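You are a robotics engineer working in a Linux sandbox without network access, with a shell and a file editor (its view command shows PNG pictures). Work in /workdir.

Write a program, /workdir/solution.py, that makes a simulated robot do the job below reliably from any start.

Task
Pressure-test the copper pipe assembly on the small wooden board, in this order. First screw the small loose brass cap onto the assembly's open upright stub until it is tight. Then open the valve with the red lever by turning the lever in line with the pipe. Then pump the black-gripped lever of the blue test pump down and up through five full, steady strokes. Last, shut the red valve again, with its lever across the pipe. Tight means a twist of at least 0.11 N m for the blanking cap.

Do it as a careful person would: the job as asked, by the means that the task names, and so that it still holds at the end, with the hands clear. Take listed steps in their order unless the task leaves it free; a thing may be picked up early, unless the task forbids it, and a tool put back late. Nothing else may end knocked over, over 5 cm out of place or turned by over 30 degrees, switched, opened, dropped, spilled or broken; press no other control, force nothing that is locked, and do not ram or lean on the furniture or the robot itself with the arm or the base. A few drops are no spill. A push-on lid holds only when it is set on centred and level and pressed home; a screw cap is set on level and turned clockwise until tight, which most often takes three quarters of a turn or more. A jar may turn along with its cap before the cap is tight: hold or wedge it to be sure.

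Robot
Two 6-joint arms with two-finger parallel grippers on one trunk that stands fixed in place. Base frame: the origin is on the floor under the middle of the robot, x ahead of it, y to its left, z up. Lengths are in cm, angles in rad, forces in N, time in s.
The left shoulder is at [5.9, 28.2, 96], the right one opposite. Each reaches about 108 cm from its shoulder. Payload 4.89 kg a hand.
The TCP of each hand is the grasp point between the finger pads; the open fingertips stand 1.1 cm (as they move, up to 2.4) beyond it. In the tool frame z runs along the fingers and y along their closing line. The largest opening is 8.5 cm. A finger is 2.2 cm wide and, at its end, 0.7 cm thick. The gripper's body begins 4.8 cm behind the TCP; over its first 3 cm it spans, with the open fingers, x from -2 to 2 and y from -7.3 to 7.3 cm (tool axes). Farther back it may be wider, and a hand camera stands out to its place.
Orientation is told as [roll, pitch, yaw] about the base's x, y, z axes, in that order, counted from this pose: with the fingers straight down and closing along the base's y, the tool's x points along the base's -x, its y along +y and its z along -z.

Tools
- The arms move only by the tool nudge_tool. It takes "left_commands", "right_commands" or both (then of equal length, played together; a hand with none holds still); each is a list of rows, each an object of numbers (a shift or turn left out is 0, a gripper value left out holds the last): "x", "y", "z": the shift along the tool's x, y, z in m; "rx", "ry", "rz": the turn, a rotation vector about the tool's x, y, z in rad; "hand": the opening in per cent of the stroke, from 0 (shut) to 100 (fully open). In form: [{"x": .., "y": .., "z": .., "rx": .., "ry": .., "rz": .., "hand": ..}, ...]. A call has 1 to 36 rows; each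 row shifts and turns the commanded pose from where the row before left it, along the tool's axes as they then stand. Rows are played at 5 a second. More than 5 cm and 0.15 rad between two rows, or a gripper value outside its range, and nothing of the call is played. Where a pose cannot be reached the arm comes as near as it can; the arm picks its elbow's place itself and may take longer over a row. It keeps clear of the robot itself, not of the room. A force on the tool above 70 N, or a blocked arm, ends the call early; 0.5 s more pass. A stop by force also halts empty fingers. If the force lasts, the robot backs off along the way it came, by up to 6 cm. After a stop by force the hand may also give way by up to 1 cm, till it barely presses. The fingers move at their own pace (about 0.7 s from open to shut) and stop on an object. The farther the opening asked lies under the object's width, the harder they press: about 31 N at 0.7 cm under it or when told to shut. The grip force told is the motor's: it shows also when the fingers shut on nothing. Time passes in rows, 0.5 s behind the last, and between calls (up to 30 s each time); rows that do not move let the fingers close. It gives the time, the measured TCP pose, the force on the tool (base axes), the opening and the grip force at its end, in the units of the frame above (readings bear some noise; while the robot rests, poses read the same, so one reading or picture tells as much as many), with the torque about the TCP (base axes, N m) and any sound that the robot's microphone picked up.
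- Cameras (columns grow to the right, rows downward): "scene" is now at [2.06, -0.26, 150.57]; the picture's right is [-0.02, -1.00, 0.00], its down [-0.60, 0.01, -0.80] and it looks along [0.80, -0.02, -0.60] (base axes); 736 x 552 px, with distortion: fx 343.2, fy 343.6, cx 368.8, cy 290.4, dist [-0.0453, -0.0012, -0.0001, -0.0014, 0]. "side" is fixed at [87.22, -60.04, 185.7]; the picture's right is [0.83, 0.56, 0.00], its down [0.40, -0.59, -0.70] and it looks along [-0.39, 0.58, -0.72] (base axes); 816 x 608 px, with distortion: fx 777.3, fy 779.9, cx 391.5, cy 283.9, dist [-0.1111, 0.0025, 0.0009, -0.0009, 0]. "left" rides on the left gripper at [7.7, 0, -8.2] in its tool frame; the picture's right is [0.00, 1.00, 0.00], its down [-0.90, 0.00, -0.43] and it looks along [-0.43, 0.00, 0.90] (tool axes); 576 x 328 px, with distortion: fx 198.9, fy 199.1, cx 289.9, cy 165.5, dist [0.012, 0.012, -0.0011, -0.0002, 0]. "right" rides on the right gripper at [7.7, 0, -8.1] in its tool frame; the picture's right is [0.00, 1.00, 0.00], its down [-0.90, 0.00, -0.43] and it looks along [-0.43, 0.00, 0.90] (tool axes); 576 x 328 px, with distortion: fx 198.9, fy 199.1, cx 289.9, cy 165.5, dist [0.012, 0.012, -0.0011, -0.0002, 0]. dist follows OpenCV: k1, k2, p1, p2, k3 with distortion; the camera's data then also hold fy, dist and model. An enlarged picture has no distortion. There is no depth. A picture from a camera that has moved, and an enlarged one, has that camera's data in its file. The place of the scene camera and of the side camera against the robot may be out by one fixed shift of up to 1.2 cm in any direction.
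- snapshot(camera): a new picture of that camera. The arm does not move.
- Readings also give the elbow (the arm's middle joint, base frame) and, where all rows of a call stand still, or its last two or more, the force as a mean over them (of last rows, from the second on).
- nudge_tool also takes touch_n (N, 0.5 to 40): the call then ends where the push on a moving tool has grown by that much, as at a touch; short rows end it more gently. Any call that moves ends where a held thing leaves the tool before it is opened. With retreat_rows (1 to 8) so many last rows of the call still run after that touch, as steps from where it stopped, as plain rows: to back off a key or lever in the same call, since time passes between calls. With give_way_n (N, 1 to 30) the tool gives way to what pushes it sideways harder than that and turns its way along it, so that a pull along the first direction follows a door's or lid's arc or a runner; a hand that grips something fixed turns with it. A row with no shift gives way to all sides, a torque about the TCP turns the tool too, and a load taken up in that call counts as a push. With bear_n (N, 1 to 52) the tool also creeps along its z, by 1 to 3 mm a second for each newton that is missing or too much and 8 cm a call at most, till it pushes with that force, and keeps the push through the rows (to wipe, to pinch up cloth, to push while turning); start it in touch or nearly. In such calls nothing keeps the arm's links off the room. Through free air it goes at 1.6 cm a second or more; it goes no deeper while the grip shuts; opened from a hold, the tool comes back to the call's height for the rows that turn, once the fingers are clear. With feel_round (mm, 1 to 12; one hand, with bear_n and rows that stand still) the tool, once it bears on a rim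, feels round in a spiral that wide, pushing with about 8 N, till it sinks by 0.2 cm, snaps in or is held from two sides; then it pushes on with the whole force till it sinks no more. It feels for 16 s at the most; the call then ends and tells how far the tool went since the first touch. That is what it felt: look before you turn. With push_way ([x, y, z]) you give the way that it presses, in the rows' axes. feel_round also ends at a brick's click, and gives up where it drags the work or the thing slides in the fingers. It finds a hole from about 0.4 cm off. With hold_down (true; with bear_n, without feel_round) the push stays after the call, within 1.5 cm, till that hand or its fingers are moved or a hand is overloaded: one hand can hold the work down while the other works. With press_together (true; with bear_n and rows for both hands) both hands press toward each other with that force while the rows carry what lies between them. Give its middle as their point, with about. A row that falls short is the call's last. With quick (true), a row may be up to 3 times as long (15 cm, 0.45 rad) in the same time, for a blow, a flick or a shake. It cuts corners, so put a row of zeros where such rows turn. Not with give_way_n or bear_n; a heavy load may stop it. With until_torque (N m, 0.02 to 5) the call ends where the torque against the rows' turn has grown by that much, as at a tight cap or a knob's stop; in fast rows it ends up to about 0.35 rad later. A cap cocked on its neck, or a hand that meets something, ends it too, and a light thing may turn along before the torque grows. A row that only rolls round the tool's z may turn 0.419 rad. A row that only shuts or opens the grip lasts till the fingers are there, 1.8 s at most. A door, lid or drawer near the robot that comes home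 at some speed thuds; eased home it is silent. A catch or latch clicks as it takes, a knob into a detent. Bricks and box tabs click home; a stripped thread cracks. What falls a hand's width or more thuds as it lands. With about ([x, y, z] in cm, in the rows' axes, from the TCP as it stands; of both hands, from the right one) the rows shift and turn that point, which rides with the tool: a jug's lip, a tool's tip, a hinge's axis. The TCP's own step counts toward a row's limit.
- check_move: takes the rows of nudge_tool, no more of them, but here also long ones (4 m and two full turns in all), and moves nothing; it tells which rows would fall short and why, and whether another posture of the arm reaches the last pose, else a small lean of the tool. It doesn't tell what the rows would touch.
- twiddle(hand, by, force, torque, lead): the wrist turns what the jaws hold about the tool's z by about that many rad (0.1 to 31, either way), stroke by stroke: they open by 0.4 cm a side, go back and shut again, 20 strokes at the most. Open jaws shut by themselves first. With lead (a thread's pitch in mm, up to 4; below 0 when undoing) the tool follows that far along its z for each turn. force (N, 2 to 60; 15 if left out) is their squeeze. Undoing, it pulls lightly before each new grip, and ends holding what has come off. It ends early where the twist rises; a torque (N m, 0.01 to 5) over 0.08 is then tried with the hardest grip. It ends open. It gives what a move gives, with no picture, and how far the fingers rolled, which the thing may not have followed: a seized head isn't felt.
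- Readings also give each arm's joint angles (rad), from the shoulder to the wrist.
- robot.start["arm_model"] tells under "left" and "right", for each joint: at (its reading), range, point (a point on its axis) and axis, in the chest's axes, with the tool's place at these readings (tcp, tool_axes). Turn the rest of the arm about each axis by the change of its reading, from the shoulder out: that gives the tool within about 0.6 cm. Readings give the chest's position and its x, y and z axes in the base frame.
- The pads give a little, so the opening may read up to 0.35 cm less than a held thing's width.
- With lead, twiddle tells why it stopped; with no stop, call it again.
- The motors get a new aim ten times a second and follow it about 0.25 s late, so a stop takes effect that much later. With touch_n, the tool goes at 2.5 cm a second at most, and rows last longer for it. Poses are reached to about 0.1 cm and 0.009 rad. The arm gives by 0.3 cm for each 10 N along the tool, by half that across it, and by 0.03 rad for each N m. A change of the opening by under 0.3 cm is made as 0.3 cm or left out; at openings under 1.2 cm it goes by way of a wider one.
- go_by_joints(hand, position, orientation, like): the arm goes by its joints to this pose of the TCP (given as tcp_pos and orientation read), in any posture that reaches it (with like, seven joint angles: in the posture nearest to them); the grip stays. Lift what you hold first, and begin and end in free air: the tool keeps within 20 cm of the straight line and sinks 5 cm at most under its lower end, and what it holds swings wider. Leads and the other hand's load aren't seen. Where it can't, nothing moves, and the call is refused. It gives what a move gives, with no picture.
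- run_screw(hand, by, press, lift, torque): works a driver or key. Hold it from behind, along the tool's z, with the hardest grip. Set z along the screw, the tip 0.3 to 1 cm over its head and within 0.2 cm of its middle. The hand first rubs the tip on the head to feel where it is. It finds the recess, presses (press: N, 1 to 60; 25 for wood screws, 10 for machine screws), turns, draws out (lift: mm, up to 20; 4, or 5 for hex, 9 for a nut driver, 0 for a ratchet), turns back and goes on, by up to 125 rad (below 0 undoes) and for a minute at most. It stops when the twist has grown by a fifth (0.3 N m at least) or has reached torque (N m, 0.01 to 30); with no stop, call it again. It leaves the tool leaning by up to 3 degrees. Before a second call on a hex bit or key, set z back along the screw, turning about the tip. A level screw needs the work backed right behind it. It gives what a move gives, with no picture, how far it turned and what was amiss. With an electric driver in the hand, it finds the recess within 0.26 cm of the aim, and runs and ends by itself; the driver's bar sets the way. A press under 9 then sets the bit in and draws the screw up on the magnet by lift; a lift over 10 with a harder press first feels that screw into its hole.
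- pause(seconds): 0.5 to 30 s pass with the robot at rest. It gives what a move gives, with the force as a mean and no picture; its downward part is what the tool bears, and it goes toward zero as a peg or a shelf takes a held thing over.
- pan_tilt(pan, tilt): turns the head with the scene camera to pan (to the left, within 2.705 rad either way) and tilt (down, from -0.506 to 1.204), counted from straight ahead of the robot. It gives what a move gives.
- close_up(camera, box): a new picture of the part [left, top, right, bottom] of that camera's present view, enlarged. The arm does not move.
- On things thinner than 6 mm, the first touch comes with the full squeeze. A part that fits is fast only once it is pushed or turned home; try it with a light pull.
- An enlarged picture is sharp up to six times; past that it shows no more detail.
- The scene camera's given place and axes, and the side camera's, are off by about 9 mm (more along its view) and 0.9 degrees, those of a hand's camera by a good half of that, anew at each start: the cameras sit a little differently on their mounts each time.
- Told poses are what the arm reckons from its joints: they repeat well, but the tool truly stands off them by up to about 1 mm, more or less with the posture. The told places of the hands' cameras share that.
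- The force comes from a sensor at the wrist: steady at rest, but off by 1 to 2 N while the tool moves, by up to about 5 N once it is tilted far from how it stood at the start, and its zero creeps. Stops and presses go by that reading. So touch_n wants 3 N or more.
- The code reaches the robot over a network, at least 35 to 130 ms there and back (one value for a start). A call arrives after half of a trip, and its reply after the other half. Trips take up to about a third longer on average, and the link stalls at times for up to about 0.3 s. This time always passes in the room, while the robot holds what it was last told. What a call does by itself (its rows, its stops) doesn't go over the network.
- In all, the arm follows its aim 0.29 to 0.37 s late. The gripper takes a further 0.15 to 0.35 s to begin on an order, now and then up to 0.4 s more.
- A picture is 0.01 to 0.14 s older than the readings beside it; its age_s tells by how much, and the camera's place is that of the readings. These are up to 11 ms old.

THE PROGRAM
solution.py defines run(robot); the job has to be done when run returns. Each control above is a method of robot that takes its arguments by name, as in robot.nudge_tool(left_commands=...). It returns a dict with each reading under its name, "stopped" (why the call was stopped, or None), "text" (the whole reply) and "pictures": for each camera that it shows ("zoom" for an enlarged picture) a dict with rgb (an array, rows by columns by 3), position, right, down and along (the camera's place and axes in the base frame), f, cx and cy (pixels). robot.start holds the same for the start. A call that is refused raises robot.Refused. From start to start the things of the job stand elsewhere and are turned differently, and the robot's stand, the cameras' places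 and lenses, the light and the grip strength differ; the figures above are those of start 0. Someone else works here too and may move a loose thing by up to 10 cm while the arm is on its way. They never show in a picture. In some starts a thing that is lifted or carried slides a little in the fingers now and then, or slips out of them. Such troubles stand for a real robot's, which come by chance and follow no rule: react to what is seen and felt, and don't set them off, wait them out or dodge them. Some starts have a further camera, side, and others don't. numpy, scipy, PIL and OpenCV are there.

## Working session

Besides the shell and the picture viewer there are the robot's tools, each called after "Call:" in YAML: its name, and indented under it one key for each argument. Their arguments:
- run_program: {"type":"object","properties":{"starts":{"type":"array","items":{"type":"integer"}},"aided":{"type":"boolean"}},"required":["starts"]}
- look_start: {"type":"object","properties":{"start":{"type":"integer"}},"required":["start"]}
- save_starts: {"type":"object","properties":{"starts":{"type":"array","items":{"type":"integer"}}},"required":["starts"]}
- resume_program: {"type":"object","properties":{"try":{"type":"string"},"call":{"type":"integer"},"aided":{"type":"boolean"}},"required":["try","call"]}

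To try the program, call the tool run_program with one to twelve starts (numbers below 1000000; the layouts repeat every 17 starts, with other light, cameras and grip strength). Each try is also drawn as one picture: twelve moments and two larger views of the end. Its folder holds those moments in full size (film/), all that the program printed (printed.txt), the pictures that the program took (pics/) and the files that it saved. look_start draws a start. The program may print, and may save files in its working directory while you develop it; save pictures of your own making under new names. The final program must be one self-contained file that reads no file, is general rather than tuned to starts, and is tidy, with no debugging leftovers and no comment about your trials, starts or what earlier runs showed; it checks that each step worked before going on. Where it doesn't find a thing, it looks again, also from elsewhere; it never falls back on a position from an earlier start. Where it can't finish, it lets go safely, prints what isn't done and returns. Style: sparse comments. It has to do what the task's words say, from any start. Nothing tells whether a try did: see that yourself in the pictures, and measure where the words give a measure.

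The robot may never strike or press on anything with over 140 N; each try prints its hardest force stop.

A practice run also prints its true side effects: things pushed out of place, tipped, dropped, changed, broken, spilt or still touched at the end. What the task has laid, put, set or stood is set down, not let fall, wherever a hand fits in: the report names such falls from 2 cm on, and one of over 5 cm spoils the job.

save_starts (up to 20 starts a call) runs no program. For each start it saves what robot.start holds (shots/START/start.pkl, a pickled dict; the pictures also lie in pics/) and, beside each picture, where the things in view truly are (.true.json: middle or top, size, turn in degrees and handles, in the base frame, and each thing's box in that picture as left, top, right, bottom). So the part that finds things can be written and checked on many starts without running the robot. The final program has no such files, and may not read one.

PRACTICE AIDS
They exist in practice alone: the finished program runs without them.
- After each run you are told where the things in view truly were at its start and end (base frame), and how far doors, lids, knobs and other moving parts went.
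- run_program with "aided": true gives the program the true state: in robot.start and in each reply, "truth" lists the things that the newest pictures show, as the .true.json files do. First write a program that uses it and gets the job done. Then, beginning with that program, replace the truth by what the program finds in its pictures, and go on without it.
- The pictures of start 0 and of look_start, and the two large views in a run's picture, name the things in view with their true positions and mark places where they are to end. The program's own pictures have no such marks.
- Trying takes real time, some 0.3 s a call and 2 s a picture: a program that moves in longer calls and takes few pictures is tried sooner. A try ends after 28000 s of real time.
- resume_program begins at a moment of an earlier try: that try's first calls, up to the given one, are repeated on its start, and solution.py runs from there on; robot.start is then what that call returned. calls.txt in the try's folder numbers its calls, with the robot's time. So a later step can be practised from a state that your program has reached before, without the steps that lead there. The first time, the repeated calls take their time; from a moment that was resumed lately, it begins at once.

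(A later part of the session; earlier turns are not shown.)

View /workdir/pics/m0.png

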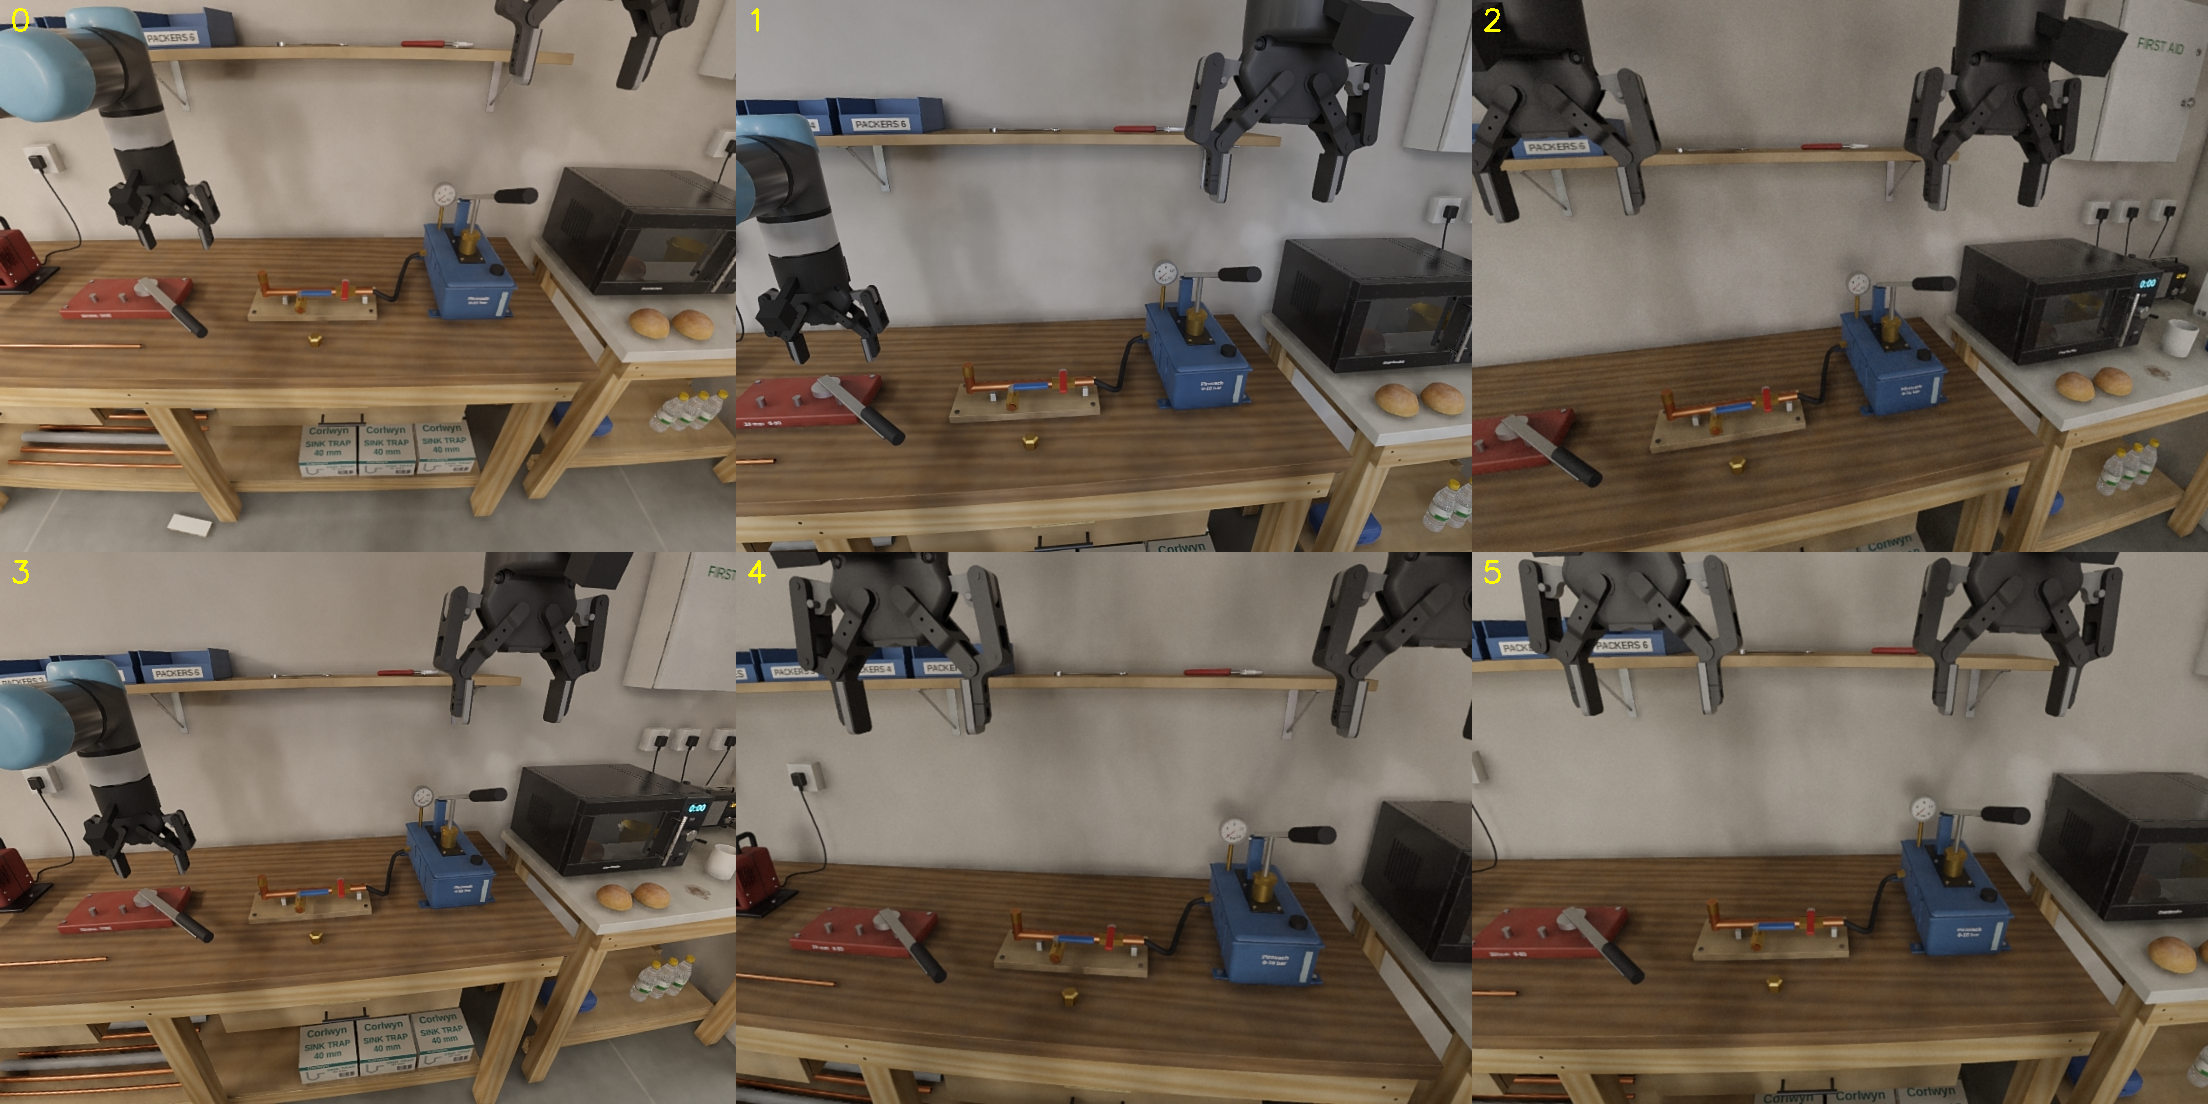

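View /workdir/pics/m1.png

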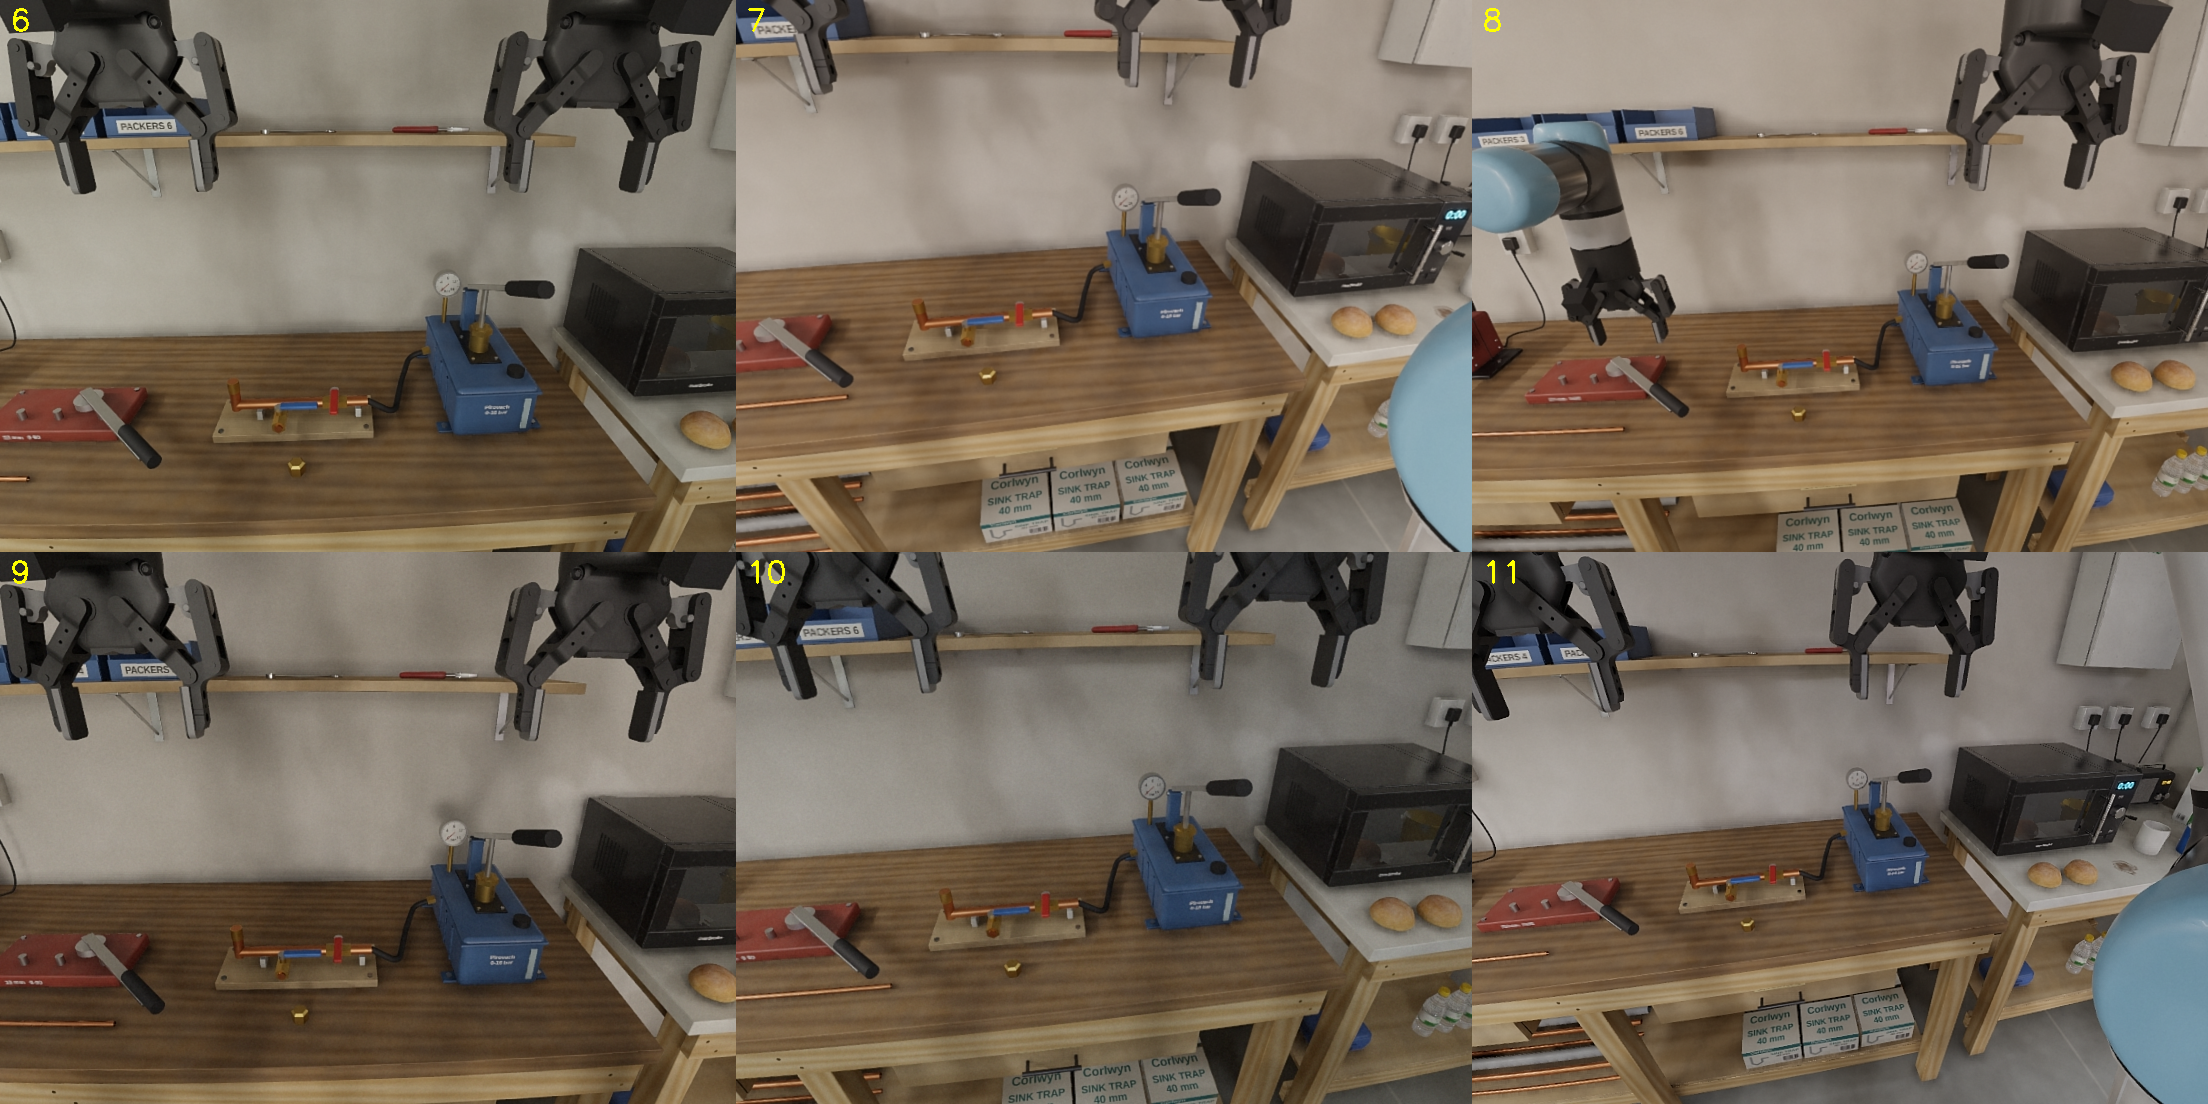

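View /workdir/pics/m2.png

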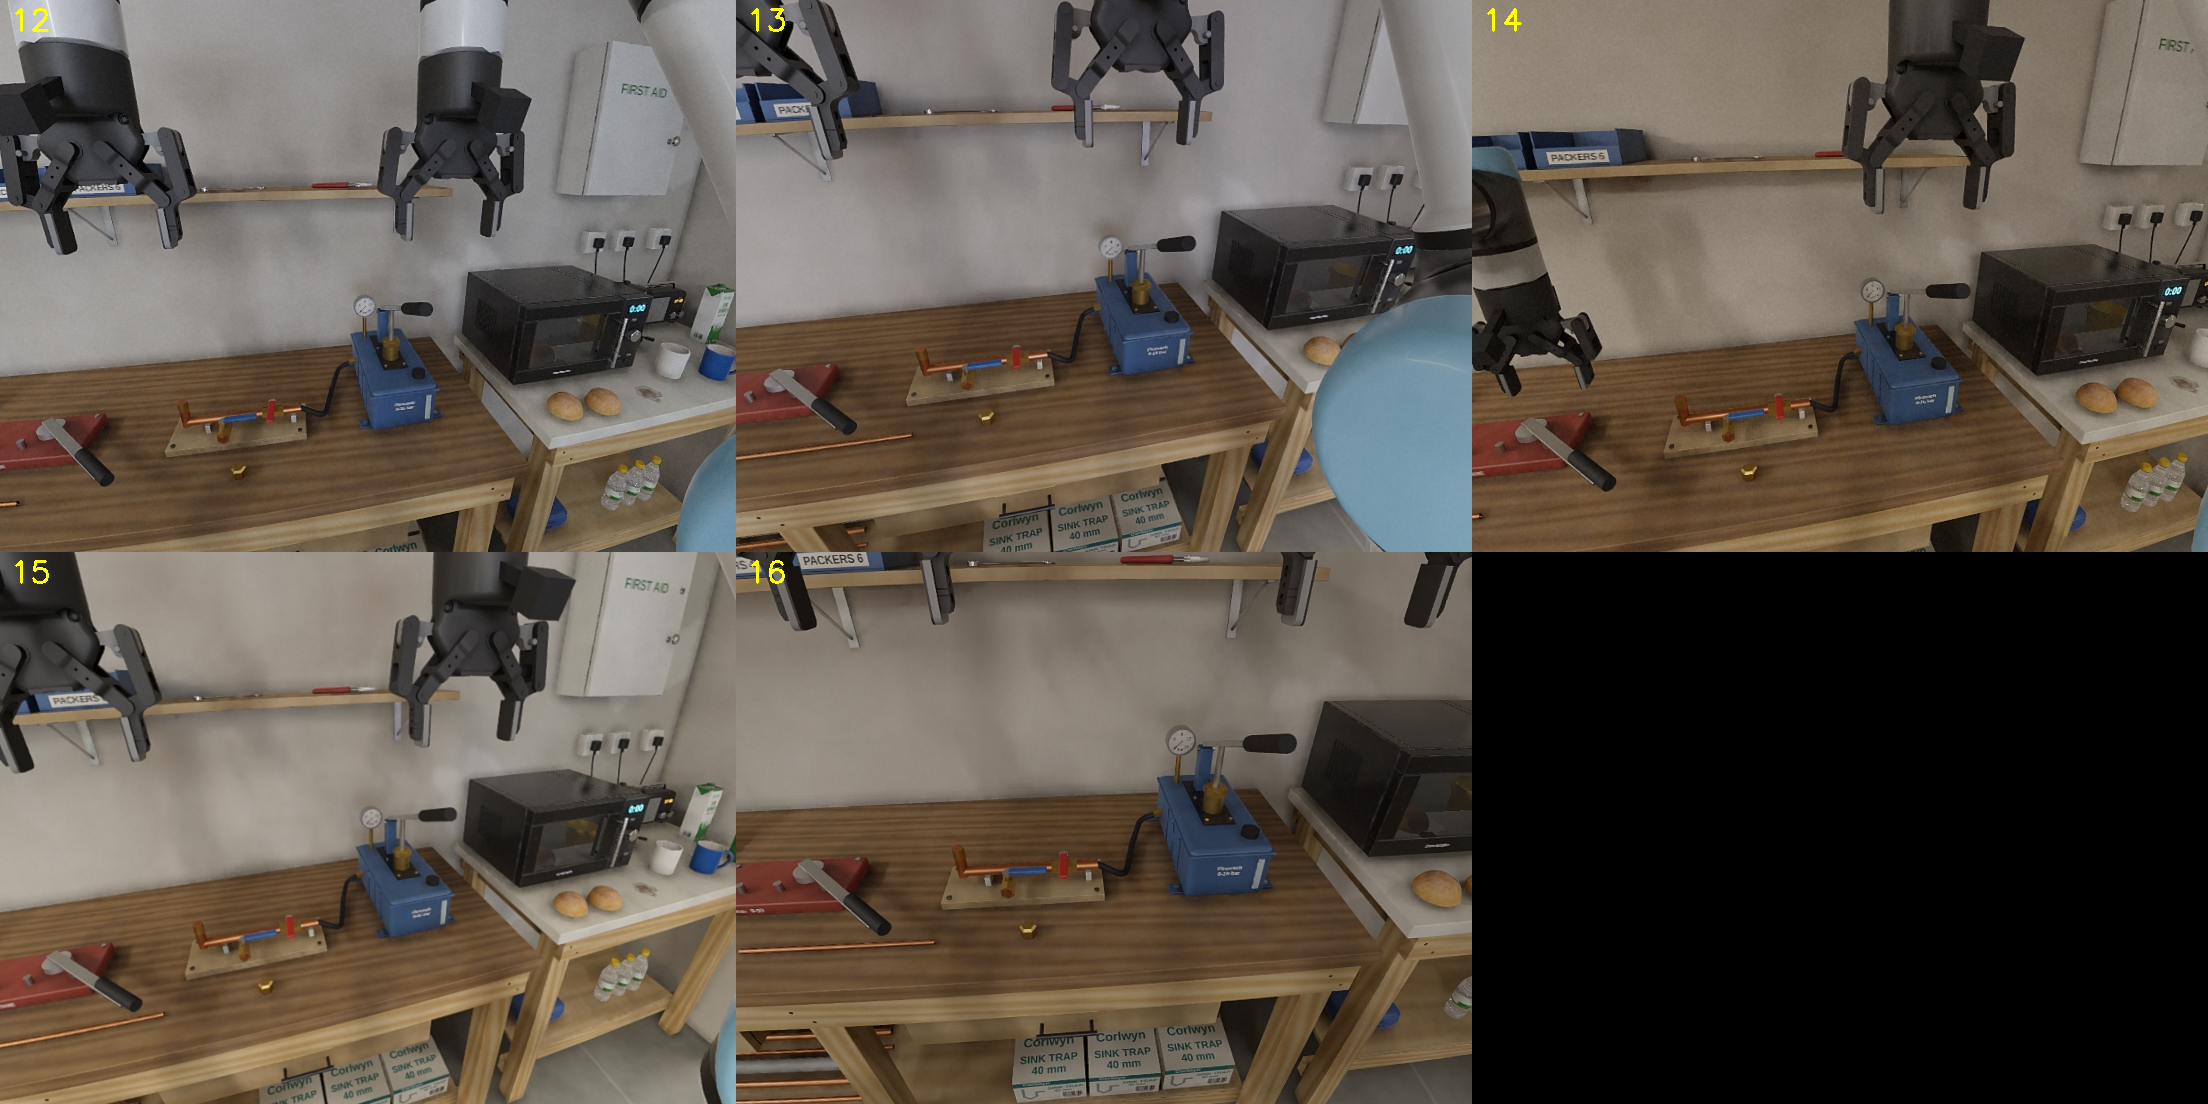

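```bash
cd /workdir; mkdir -p dev; cat > dev/lib0.py <<'E'
import numpy as np, cv2, pickle
from scipy.spatial.transform import Rotation as Rot
R0=np.diag([-1.,1.,-1.])
def RZ(a): return Rot.from_rotvec([0,0,a]).as_matrix()
def RY(a): return Rot.from_rotvec([0,a,0]).as_matrix()
def RX(a): return Rot.from_rotvec([a,0,0]).as_matrix()
class B:
    def __init__(s,robot):
        s.r=robot; s.last=robot.start; s.n=0
    def pose(s,h):
        return np.array(s.last[h+'_tcp_pos'],float), Rot.from_euler('xyz',s.last[h+'_orientation']).as_matrix()@R0
    def rows(s,p,R,pts,hand=None):
        out=[]
        for q,Q in pts:
            d=R.T@(np.array(q)-p)/100; w=Rot.from_matrix(R.T@Q).as_rotvec()
            row=dict(zip(('x','y','z','rx','ry','rz'),map(float,[*d,*w])))
            if hand is not None: row['hand']=hand
            out.append(row); p,R=np.array(q,float),Q
        return out
    def line(s,p,R,q,Q,step=4.,ang=0.13):
        q=np.array(q,float)
        w=Rot.from_matrix(R.T@Q).as_rotvec()
        n=max(1,int(np.ceil(max(np.linalg.norm(q-p)/step,np.linalg.norm(w)/ang))))
        return [(p+(q-p)*k/n,R@Rot.from_rotvec(w*k/n).as_matrix()) for k in range(1,n+1)]
    def nudge(s,h,rows,**kw):
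        s.last=s.r.nudge_tool(**{h+'_commands':rows},**kw); return s.last
    def go(s,h,q,Q=None,hand=None,step=4.,**kw):
        p,R=s.pose(h)
        if Q is None: Q=R
        rows=s.rows(p,R,s.line(p,R,q,Q,step),hand)
        for i in range(0,len(rows),36):
            s.nudge(h,rows[i:i+36],**kw)
            if s.last['stopped']: break
        s.show(h,q)
        return s.last
    def show(s,h,q=None):
        l=s.last
        print(l['clock'],h,None if q is None else np.round(q,2),l[h+'_tcp_pos'],l[h+'_orientation'],'F',l[h+'_ft_force'],'T',l[h+'_ft_torque'],'w',l[h+'_gripper_width'],l[h+'_finger_force'],'stop',l['stopped'])
    def keep(s,name,rep):
        pickle.dump(rep,open(name+'.pkl','wb'))
        return rep
E
cat dev/lib0.py > solution.py; cat >> solution.py <<'E'
def run(robot):
    b=B(robot)
    print(robot.start['truth'])
    r=b.keep('z1',robot.close_up(camera='scene',box=[240,250,390,362]))
    print(r['text']); print({k:(v if k!='pictures' else {c:{a:(x if a!='rgb' else x.shape) for a,x in p.items()} for c,p in v.items()}) for k,v in r.items() if k not in('truth','text')})
    b.keep('z2',robot.close_up(camera='scene',box=[400,170,600,320]))
    b.keep('z3',robot.close_up(camera='side',box=[480,290,680,440]))
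    r=b.go('left',[70,23,112],R0)
    print(r['text']); print(list(r), list(r.get('pictures',{})))
    b.keep('a1',robot.snapshot(camera='left'))
    b.go('left',[75,23,106],R0)
    b.keep('a2',robot.snapshot(camera='left'))
    b.keep('a2z',robot.close_up(camera='left',box=[220,100,360,240]))
    b.go('left',[75,3,108],R0)
    b.keep('a3',robot.snapshot(camera='left'))
    b.go('left',[61,10,108],R0)
    b.go('left',[61,10,99],R0)
    b.keep('a4',robot.snapshot(camera='left'))
    b.keep('a4z',robot.close_up(camera='left',box=[220,100,360,240]))
    b.go('left',[55,25,120],R0)
    b.go('right',[60,-30,140],R0)
    b.keep('a5',robot.snapshot(camera='right'))
    b.keep('a6',robot.snapshot(camera='scene'))
    b.keep('a7',robot.snapshot(camera='side'))
E
```

```text
(no output)
```

Call:
run_program:
  starts: [0]
  aided: true

```text
start 0: the program ran to its end; ended at 13 s after 19 calls; force stops 0; side effects: none; picture: runs/002_start0/film.png
truly, at the start (base frame, cm): test manifold middle [74.0, 11.5, 95.5], turned -90.0 degrees; test line valve middle [71.7, 3.0, 98.1], turned to 0.0 degrees (shut 0.0, open 90.0); test pump lever middle [71.3, -30.0, 121.9], turned to -0.0 degrees (shut 0.0, open 30.0); pipe bender lever middle [65.6, 43.1, 96.7], turned to 0.0 degrees (shut 0.0, open 130.0); release valve middle [70.0, 10.6, 98.1], turned to 0.0 degrees (shut 0.0, open 90.0); blanking cap middle [61.0, 10.0, 91.2], turned 180.0 degrees; last length of the copper pipe middle [60.0, 57.2, 90.5], turned to -0.0 degrees (shut 0.0, open 45.0)
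truly, at the end (base frame, cm): test manifold middle [74.0, 11.5, 95.5], turned -90.0 degrees; test line valve middle [71.7, 3.0, 98.1], turned to 0.0 degrees (shut 0.0, open 90.0); test pump lever middle [71.3, -30.0, 121.9], turned to -0.0 degrees (shut 0.0, open 30.0); release valve middle [70.0, 10.6, 98.1], turned to 0.0 degrees (shut 0.0, open 90.0); pipe bender lever middle [65.6, 43.1, 96.7], turned to 0.0 degrees (shut 0.0, open 130.0); blanking cap middle [61.0, 10.0, 91.2], turned 180.0 degrees; last length of the copper pipe middle [60.0, 57.2, 90.5], turned to -0.0 degrees (shut 0.0, open 45.0); pliers middle [102.2, -19.9, 148.8], turned -105.0 degrees
truly, parts that move: test line valve turns from 0 (shut) to 90 (open) degrees: 0 at the start, 0 to 0 on the way, 0 at the end; test pump lever turns from 0 (shut) to 30 (open) degrees: -0 at the start, -0 to -0 on the way, -0 at the end; pipe bender lever turns from 0 (shut) to 130 (open) degrees: 0 at the start, 0 to 0 on the way, 0 at the end; release valve turns from 0 (shut) to 90 (open) degrees: 0 at the start, 0 to 0 on the way, 0 at the end; last length of the copper pipe turns from 0 (shut) to 45 (open) degrees: -0 at the start, -0 to -0 on the way, -0 at the end; spanners drawer slides from 0 (shut) to 360 (open) mm: 0 at the start, 0 to 0 on the way, 0 at the end
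88 times; it has an f, cx and cy of its own': '', 'pictures': {'zoom': {'position': array([  2.06,  -0.26, 150.57]), 'right': array([-0.0241, -0.9997,  0.    ]), 'down': array([-0.6031,  0.0146, -0.7976]), 'along': array([ 0.7973, -0.0192, -0.6032]), 'f': 1673.4, 'cx': 632.1, 'cy': 198.5, 'age_s': 0.03, 'rgb': (550, 736, 3)}}}
2.1 left [ 70  23 112] [69.99, 23.0, 112.01] [0.0, 0.002, 0.0] F [-0.3, -0.5, 0.2] T [0.06, -0.05, 0.02] w 8.53 0.1 stop None
clock: 2.1
left_tcp_pos: [69.99, 23.0, 112.01]
left_orientation: [0.0, 0.002, 0.0]
left_ft_force: [-0.3, -0.5, 0.2]
left_ft_torque: [0.06, -0.05, 0.02]
left_gripper_width: 8.53
left_finger_force: 0.1
left_joint angles: [0.087, 0.393, 0.0, 1.154, 1.543, 1.571, 0.086]
left_elbow: [22.2, 39.89, 135.31]
right_tcp_pos: [33.94, -18.61, 147.59]
right_orientation: [0.0, 0.002, -0.002]
right_ft_force: [0.4, -0.2, 0.5]
right_ft_torque: [0.03, 0.07, -0.01]
right_gripper_width: 8.53
right_finger_force: 0.1
right_joint angles: [0.321, 0.082, 0.0, 0.466, 0.548, 1.571, 0.321]
right_elbow: [9.09, -40.19, 138.4]
left joints allow a turn about the tool's z of: [3.142, -2.967]
chest position: [0.0, -0.01, 96.0]
chest axes: [[1.0, -0.0001, 0.0001], [0.0001, 1.0, 0.0001], [-0.0001, -0.0001, 1.0]]
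head pan, tilt: [-0.024, 0.648]
['stopped', 'text', 'clock', 'left_tcp_pos', 'left_orientation', 'left_ft_force', 'left_ft_torque', 'left_gripper_width', 'left_finger_force', 'left_joint angles', 'left_elbow', 'right_tcp_pos', 'right_orientation', 'right_ft_force', 'right_ft_torque', 'right_gripper_width', 'right_finger_force', 'right_joint angles', 'right_elbow', "left joints allow a turn about the tool's z of", 'chest position', 'chest axes', 'head pan, tilt', 'truth', 'pictures'] []
3.2 left [ 75  23 106] [75.06, 23.08, 106.01] [0.0, 0.002, 0.0] F [0.1, -0.2, 0.4] T [0.0, 0.02, 0.02] w 8.53 0.1 stop None
5.2 left [ 75   3 108] [74.98, 2.93, 108.01] [0.002, 0.0, 0.0] F [-0.3, -0.1, -0.4] T [-0.01, -0.03, -0.01] w 8.53 0.0 stop None
6.8 left [ 61  10 108] [60.98, 10.07, 107.87] [-0.005, -0.005, 0.0] F [0.8, -0.2, 0.5] T [0.06, 0.1, 0.01] w 8.53 0.1 stop None
8.1 left [61 10 99] [61.02, 9.98, 99.02] [0.007, 0.002, 0.0] F [-0.1, -0.6, 0.3] T [0.08, -0.03, 0.01] w 8.53 0.1 stop None
10.2 left [ 55  25 120] [54.88, 25.07, 119.94] [-0.003, -0.002, 0.0] F [0.1, -0.5, -0.1] T [0.07, 0.01, -0.01] w 8.53 0.0 stop None
12.5 right [ 60 -30 140] [60.05, -30.0, 139.99] [0.002, 0.002, 0.0] F [0.4, -0.9, -0.4] T [0.12, 0.06, 0.01] w 8.53 0.2 stop None
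```

```bash
cd /workdir; ls -R runs/002_start0; cat runs/002_start0/calls.txt; head -c 3500 runs/002_start0/printed.txt | tail -c 1500
cat > dev/mont.py <<'E'
import sys,pickle,cv2,numpy as np
def load(f):
    if f.endswith('.pkl'):
        r=pickle.load(open(f,'rb')); p=list(r['pictures'].values())[0] if 'pictures' in r else r
        return p['rgb'][:,:,::-1].copy()
    return cv2.imread(f)
def mont(ims,cols,W,out):
    t=[cv2.resize(i,(W,int(i.shape[0]*W/i.shape[1])),interpolation=cv2.INTER_AREA if i.shape[1]>W else cv2.INTER_CUBIC) for i in ims]
    rows=[]
    for k in range(0,len(t),cols):
        a=t[k:k+cols]; H=max(i.shape[0] for i in a)
        a=[cv2.copyMakeBorder(i,0,H-i.shape[0],0,0,0) for i in a]
        a+= [np.zeros_like(a[0])]*(cols-len(a))
        rows.append(np.hstack(a))
    cv2.imwrite(out,np.vstack(rows))
if __name__=='__main__':
    mont([load(f) for f in sys.argv[4:]],int(sys.argv[2]),int(sys.argv[3]),sys.argv[1])
E
cd runs/002_start0; python3 ../../dev/mont.py /workdir/pics/a.png 2 736 z1.pkl z2.pkl z3.pkl a7.pkl;  python3 ../../dev/mont.py /workdir/pics/b.png 3 576 a1.pkl a2.pkl a3.pkl a4.pkl a5.pkl a6.pkl a2z.pkl a4z.pkl
```

```text
runs/002_start0:
a1.pkl
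a2.pkl
a2z.pkl
a3.pkl
a4.pkl
a4z.pkl
a5.pkl
a6.pkl
a7.pkl
calls.txt
film
film.png
pics
printed.txt
solution.py
z1.pkl
z2.pkl
z3.pkl

runs/002_start0/film:
00_0s.png
01_0s.png
02_5s.png
03_5s.png
04_5s.png
05_10s.png
06_10s.png
07_13s.png
08_13s.png
09_13s.png
10_13s.png
11_13s.png

runs/002_start0/pics:
000_left.json
000_left.png
000_right.json
000_right.png
000_scene.json
000_scene.png
000_side.json
000_side.png
001_zoom.json
001_zoom.png
002_zoom.json
002_zoom.png
003_zoom.json
003_zoom.png
005_left.json
005_left.png
007_left.json
007_left.png
008_zoom.json
008_zoom.png
011_left.json
011_left.png
014_left.json
014_left.png
015_zoom.json
015_zoom.png
019_right.json
019_right.png
020_scene.json
020_scene.png
021_side.json
021_side.png
1 0.1 s close_up
2 0.1 s close_up
3 0.2 s close_up
4 2.1 s nudge_tool
5 2.1 s snapshot
6 3.2 s nudge_tool
7 3.3 s snapshot
8 3.3 s close_up
9 5.2 s nudge_tool
10 5.3 s snapshot
11 6.8 s nudge_tool
12 8.1 s nudge_tool
13 8.1 s snapshot
14 8.2 s close_up
15 10.2 s nudge_tool
16 12.5 s nudge_tool
17 12.6 s snapshot
18 12.6 s snapshot
19 12.7 s snapshot
oint angles: [0.087, 0.393, 0.0, 1.154, 1.543, 1.571, 0.086]
left_elbow: [22.2, 39.89, 135.31]
right_tcp_pos: [33.94, -18.61, 147.59]
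right_orientation: [0.0, 0.002, -0.002]
right_ft_force: [0.4, -0.2, 0.5]
right_ft_torque: [0.03, 0.07, -0.01]
right_gripper_width: 8.53
right_finger_force: 0.1
right_joint angles: [0.321, 0.082, 0.0, 0.466, 0.548, 1.571, 0.321]
right_elbow: [9.09, -40.19, 138.4]
left joints allow a turn about the tool's z of: [3.142, -2.967]
chest position: [0.0, -0.01, 96.0]
chest axes: [[1.0, -0.0001, 0.0001], [0.0001, 1.0, 0.0001], [-0.0001, -0.0001, 1.0]]
head pan, tilt: [-0.024, 0.648]
['stopped', 'text', 'clock', 'left_tcp_pos', 'left_orientation', 'left_ft_force', 'left_ft_torque', 'left_gripper_width', 'left_finger_force', 'left_joint angles', 'left_elbow', 'right_tcp_pos', 'right_orientation', 'right_ft_force', 'right_ft_torque', 'right_gripper_width', 'right_finger_force', 'right_joint angles', 'right_elbow', "left joints allow a turn about the tool's z of", 'chest position', 'chest axes', 'head pan, tilt', 'truth', 'pictures'] []
3.2 left [ 75  23 106] [75.06, 23.08, 106.01] [0.0, 0.002, 0.0] F [0.1, -0.2, 0.4] T [0.0, 0.02, 0.02] w 8.53 0.1 stop None
5.2 left [ 75   3 108] [74.98, 2.93, 108.01] [0.002, 0.0, 0.0] F [-0.3, -0.1, -0.4] T [-0.01, -0.03, -0.01] w 8.53 0.0 stop None
6.8 left [ 61  10 108] [60.98, 10.07, 107.87] [-0.005, -0.005, 0.0] F [0.8, -0.2, 0.5] T [0.06, 0.1, 0.01] w 8.53 0.1 stop None
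8.1 left [61 10 99] [61.02, 9.98, 99.02] [0.007
```

View /workdir/pics/a.png

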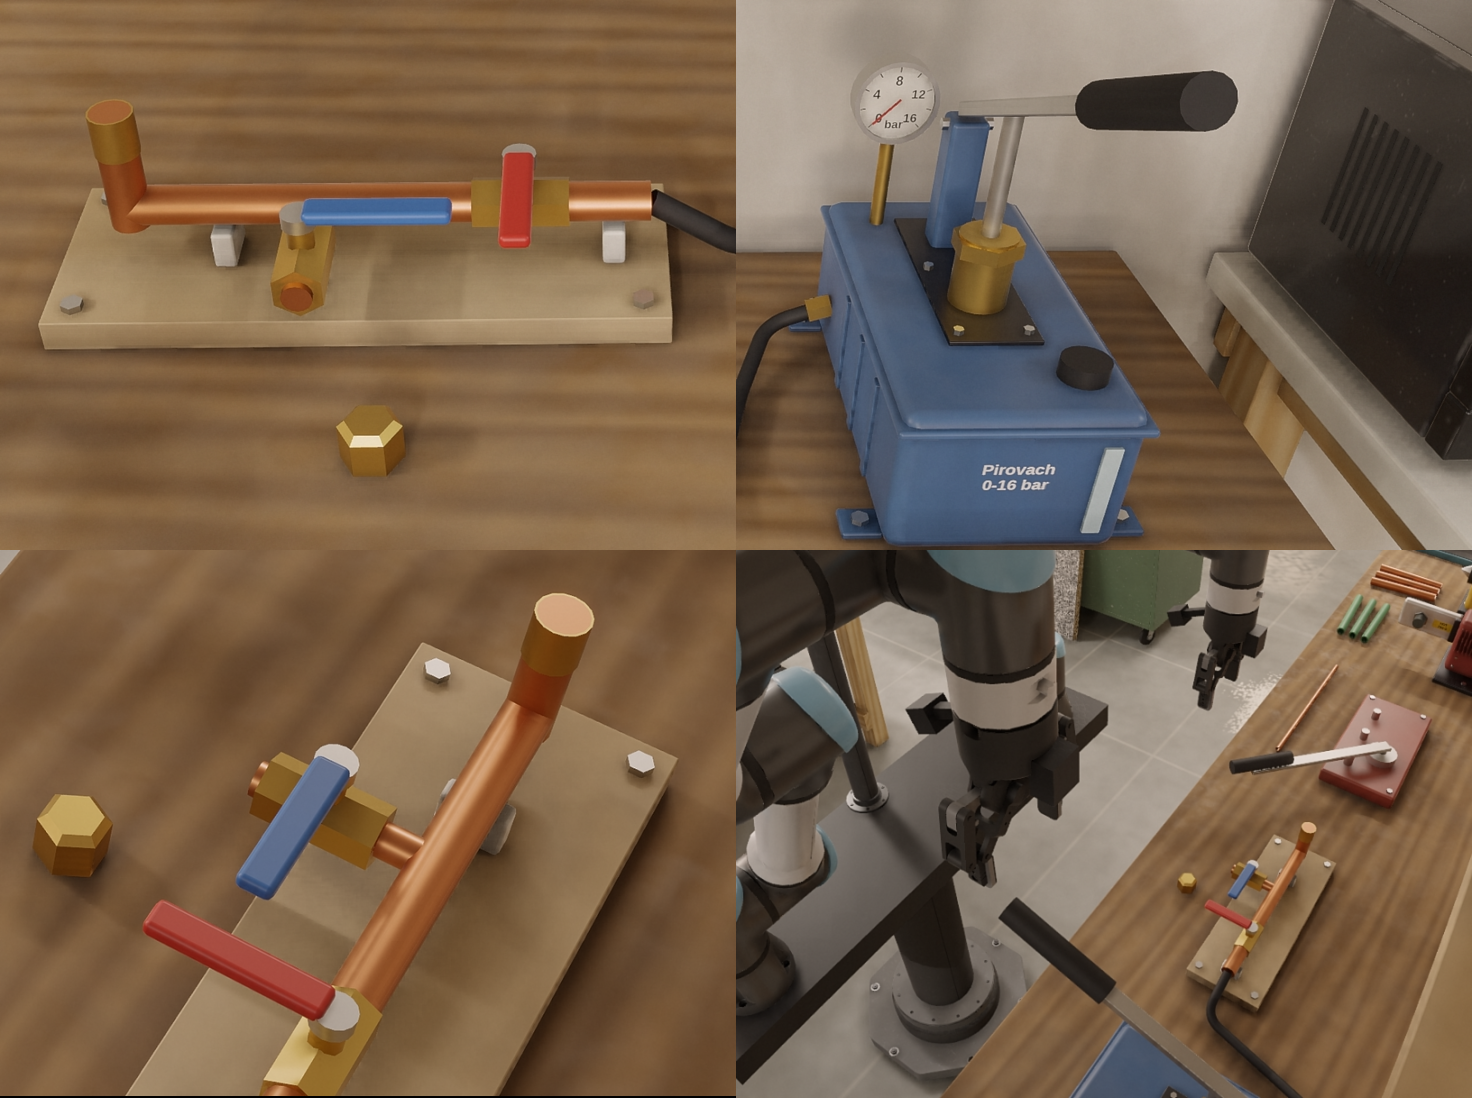

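View /workdir/pics/b.png

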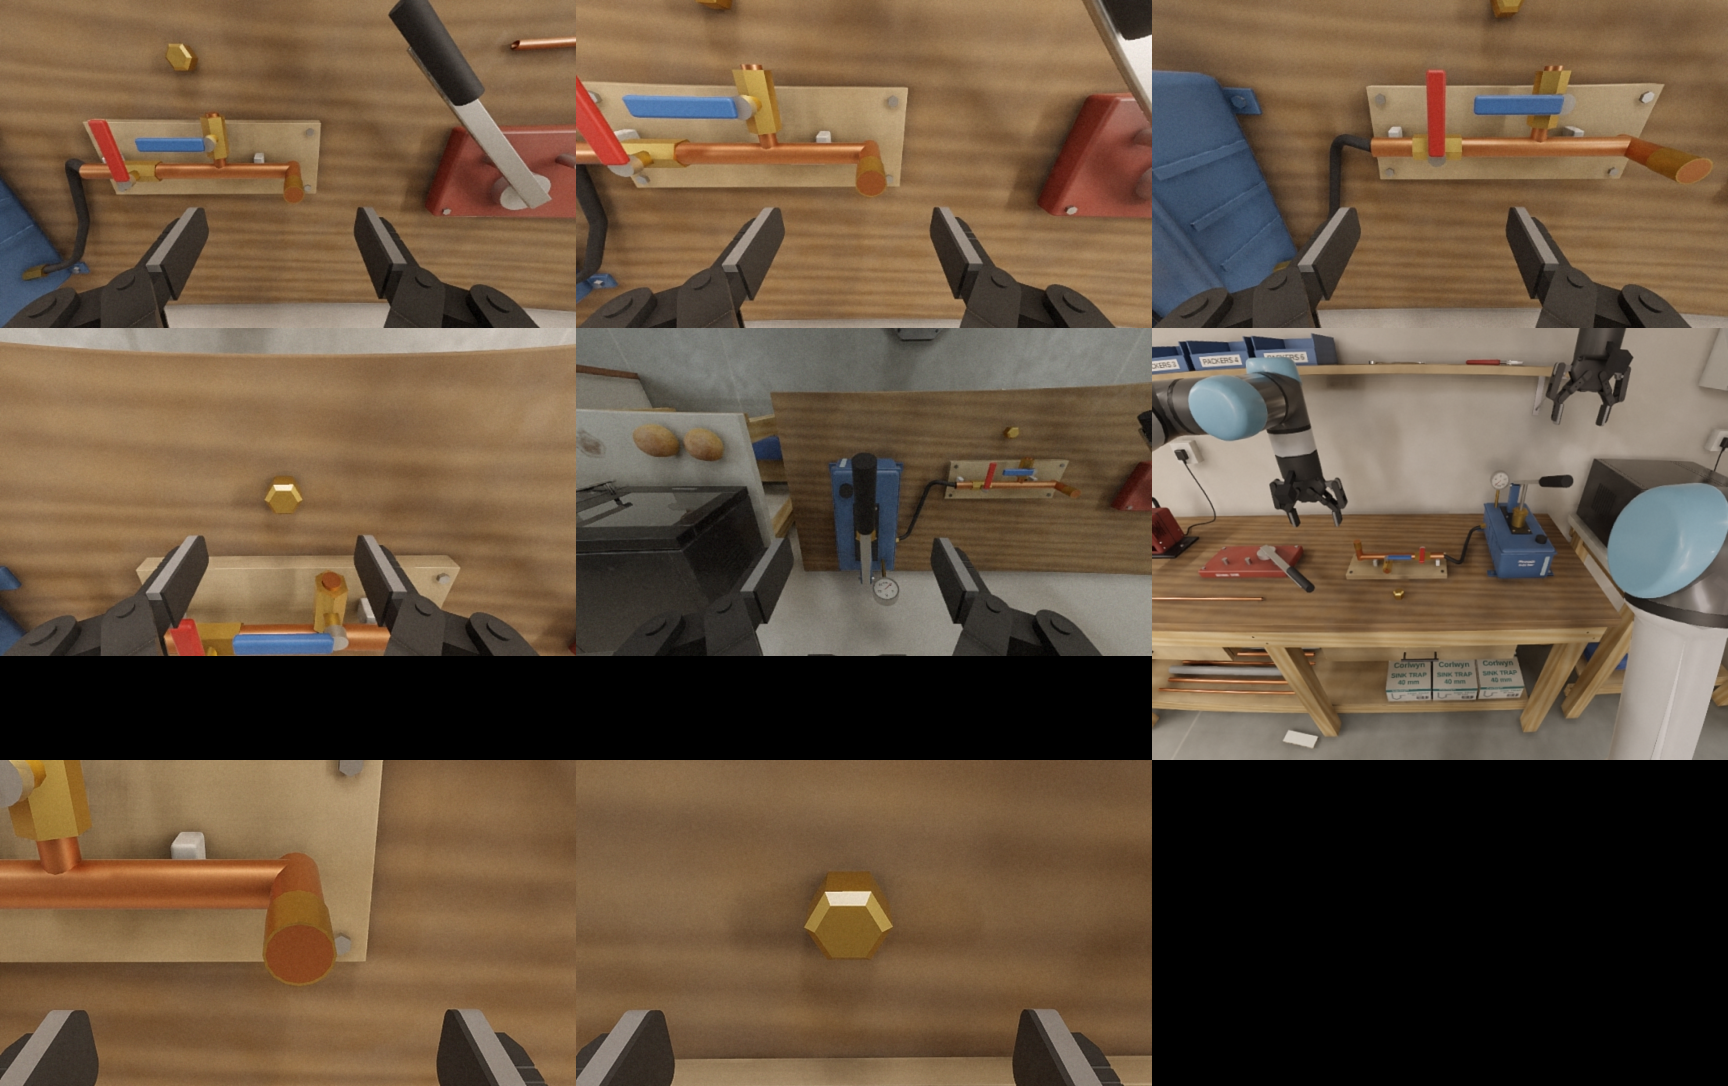

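```bash
cd /workdir; cat > dev/geo.py <<'E'
import numpy as np,cv2,pickle
def pic(f):
    r=pickle.load(open(f,'rb')); return list(r['pictures'].values())[0] if 'pictures' in r else r
def K(p): return np.array([[p['f'],0,p['cx']],[0,p.get('fy',p['f']),p['cy']],[0,0,1.]])
def ray(p,u,v):
    x,y=cv2.undistortPoints(np.array([[[u,v]]],float),K(p),np.array(p.get('dist',np.zeros(5)),float))[0,0]
    d=p['right']*x+p['down']*y+p['along']; return d/np.linalg.norm(d)
def onz(p,u,v,z):
    d=ray(p,u,v); return p['position']+d*(z-p['position'][2])/d[2]
def proj(p,P):
    P=np.atleast_2d(P)-p['position']; C=np.stack([P@p['right'],P@p['down'],P@p['along']],1)
    return cv2.projectPoints(C,np.zeros(3),np.zeros(3),K(p),np.array(p.get('dist',np.zeros(5)),float))[0][:,0]
E
python3 - <<'E'
import sys; sys.path.insert(0,'/workdir/dev')
from geo import *
d='/workdir/runs/002_start0/'
p=pic(d+'a2z.pkl'); print({k:v for k,v in p.items() if k!='rgb'},p['rgb'].shape)
print('stub',onz(p,299.5,952-760,101),onz(p,264,192,101),onz(p,335,192,101))
p=pic(d+'a4z.pkl'); print('cap',onz(p,849-576,932-760,92.4),onz(p,821-576,932-760,92.4),onz(p,877-576,932-760,92.4))
p=pic(d+'z1.pkl'); print('stub',onz(p,110,112,101),'cap',onz(p,370,420,92.4),'hub',onz(p,520,152,98.5),'tip',onz(p,515,240,98.5))
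p=pic(d+'z3.pkl'); print('stub',onz(p,564,615-550,101),'cap',onz(p,73,812-550,92.4),'hub',onz(p,335,1012-550,98.5),'tip',onz(p,155,912-550,98.5))
p=pic(d+'a3.pkl'); print('stub',onz(p,1693-1152,170,101),'hub',onz(p,1437-1152,158,98.5),'tip',onz(p,1436-1152,71,98.5),onz(p,1428-1152,110,98.5),onz(p,1445-1152,110,98.5))
E
```

```text
{'position': array([ 67.3 ,  23.  , 114.13]), 'right': array([-2.e-04,  1.e+00, -8.e-04]), 'down': array([9.036e-01, 5.000e-04, 4.283e-01]), 'along': array([ 4.283e-01, -6.000e-04, -9.036e-01]), 'f': 465.0, 'cx': 287.6, 'cy': 152.5, 'age_s': 0.043} (326, 576, 3)
stub [ 74.94650155  23.37901329 101.        ] [ 74.94727128  22.22310764 101.        ] [ 74.94573193  24.53475613 101.        ]
cap [61.01759761  9.3849387  92.4       ] [61.01487013  8.38143203 92.4       ] [61.02032743 10.38930534 92.4       ]
stub [ 75.80085125  25.4922529  101.        ] cap [61.25348725 11.1735711  92.4       ] hub [75.15713753  3.98451964 98.5       ] tip [67.59084272  4.01258086 98.5       ]
stub [ 71.97346174  23.17381317 101.        ] cap [58.72541451 11.20238414 92.4       ] hub [72.2189344   3.87403007 98.5       ] tip [65.14073231  4.20428921 98.5       ]
stub [ 74.82512947  23.40828999 101.        ] hub [74.77733762  2.36613827 98.5       ] tip [67.22879057  2.36533104 98.5       ] [70.25943287  1.63329889 98.5       ] [70.25853012  3.10614582 98.5       ]
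```

```bash
cd /workdir; cat dev/lib0.py > solution.py; cat >> solution.py <<'E'
def extra(r):
    std=('clock','left_','right_','chest','head','left joints','right joints')
    print('   >>',[l for l in r['text'].split('\n') if not l.startswith(std)], [(t['name'],t.get('now'),t['centre'],t.get('yaw'),t.get('tilt')) for t in r.get('truth',[]) if t['name'] in('blanking cap','test line valve','test pump lever')])
def run(robot):
    b=B(robot)
    T={t['name']:t for t in robot.start['truth']}
    cap=np.array(T['blanking cap']['centre']); piv=np.array(T['test line valve']['pivot']); pp=np.array(T['test pump lever']['pivot']); ph=np.array(T['test pump lever']['handles'][0])
    stub=piv+[0,21,3.6]
    G=RZ(np.radians(30))@R0
    b.go('left',cap+[0,0,14],G,hand=60)
    b.go('left',cap+[0,0,1.6],G,step=2)
    b.keep('g0',robot.snapshot(camera='left'))
    b.nudge('left',[{'hand':0}]); b.show('left'); extra(b.last)
    b.keep('g1',robot.close_up(camera='left',box=[200,150,380,290]))
    b.keep('g1s',robot.close_up(camera='scene',box=[260,290,370,370]))
    b.go('left',cap+[0,0,16],G)
    G2=RZ(np.radians(90))@R0
    b.go('left',stub+[0,0,5],G2)
    extra(b.keep('g2',robot.close_up(camera='scene',box=[210,220,320,300])))
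    b.keep('g2l',robot.close_up(camera='left',box=[200,150,380,290]))
    b.go('left',stub+[0,0,-1],G2,step=0.3,touch_n=4); extra(b.last)
    extra(b.keep('g3',robot.close_up(camera='scene',box=[210,220,320,300])))
    b.nudge('left',[{}]*5,bear_n=6); b.show('left'); extra(b.last)
    for k in range(9):
        b.nudge('left',[{'rz':0.1}]*5,bear_n=6,until_torque=0.3); b.show('left'); extra(b.last)
        extra(robot.snapshot(camera='left'))
        if b.last['stopped']: break
    extra(b.keep('g4',robot.close_up(camera='scene',box=[210,220,320,300])))
    b.last=robot.twiddle(hand='left',by=12,force=30,torque=0.3,lead=1.8); b.show('left'); extra(b.last)
    b.nudge('left',[{'hand':70}])
    p,R=b.pose('left')
    b.go('left',p+[0,0,8]);
    b.go('left',p+[0,0,8],R0);
    extra(b.keep('g5',robot.close_up(camera='scene',box=[210,220,320,300])))
    extra(b.keep('g6',robot.snapshot(camera='left')))
E
```

```text
(no output)
```

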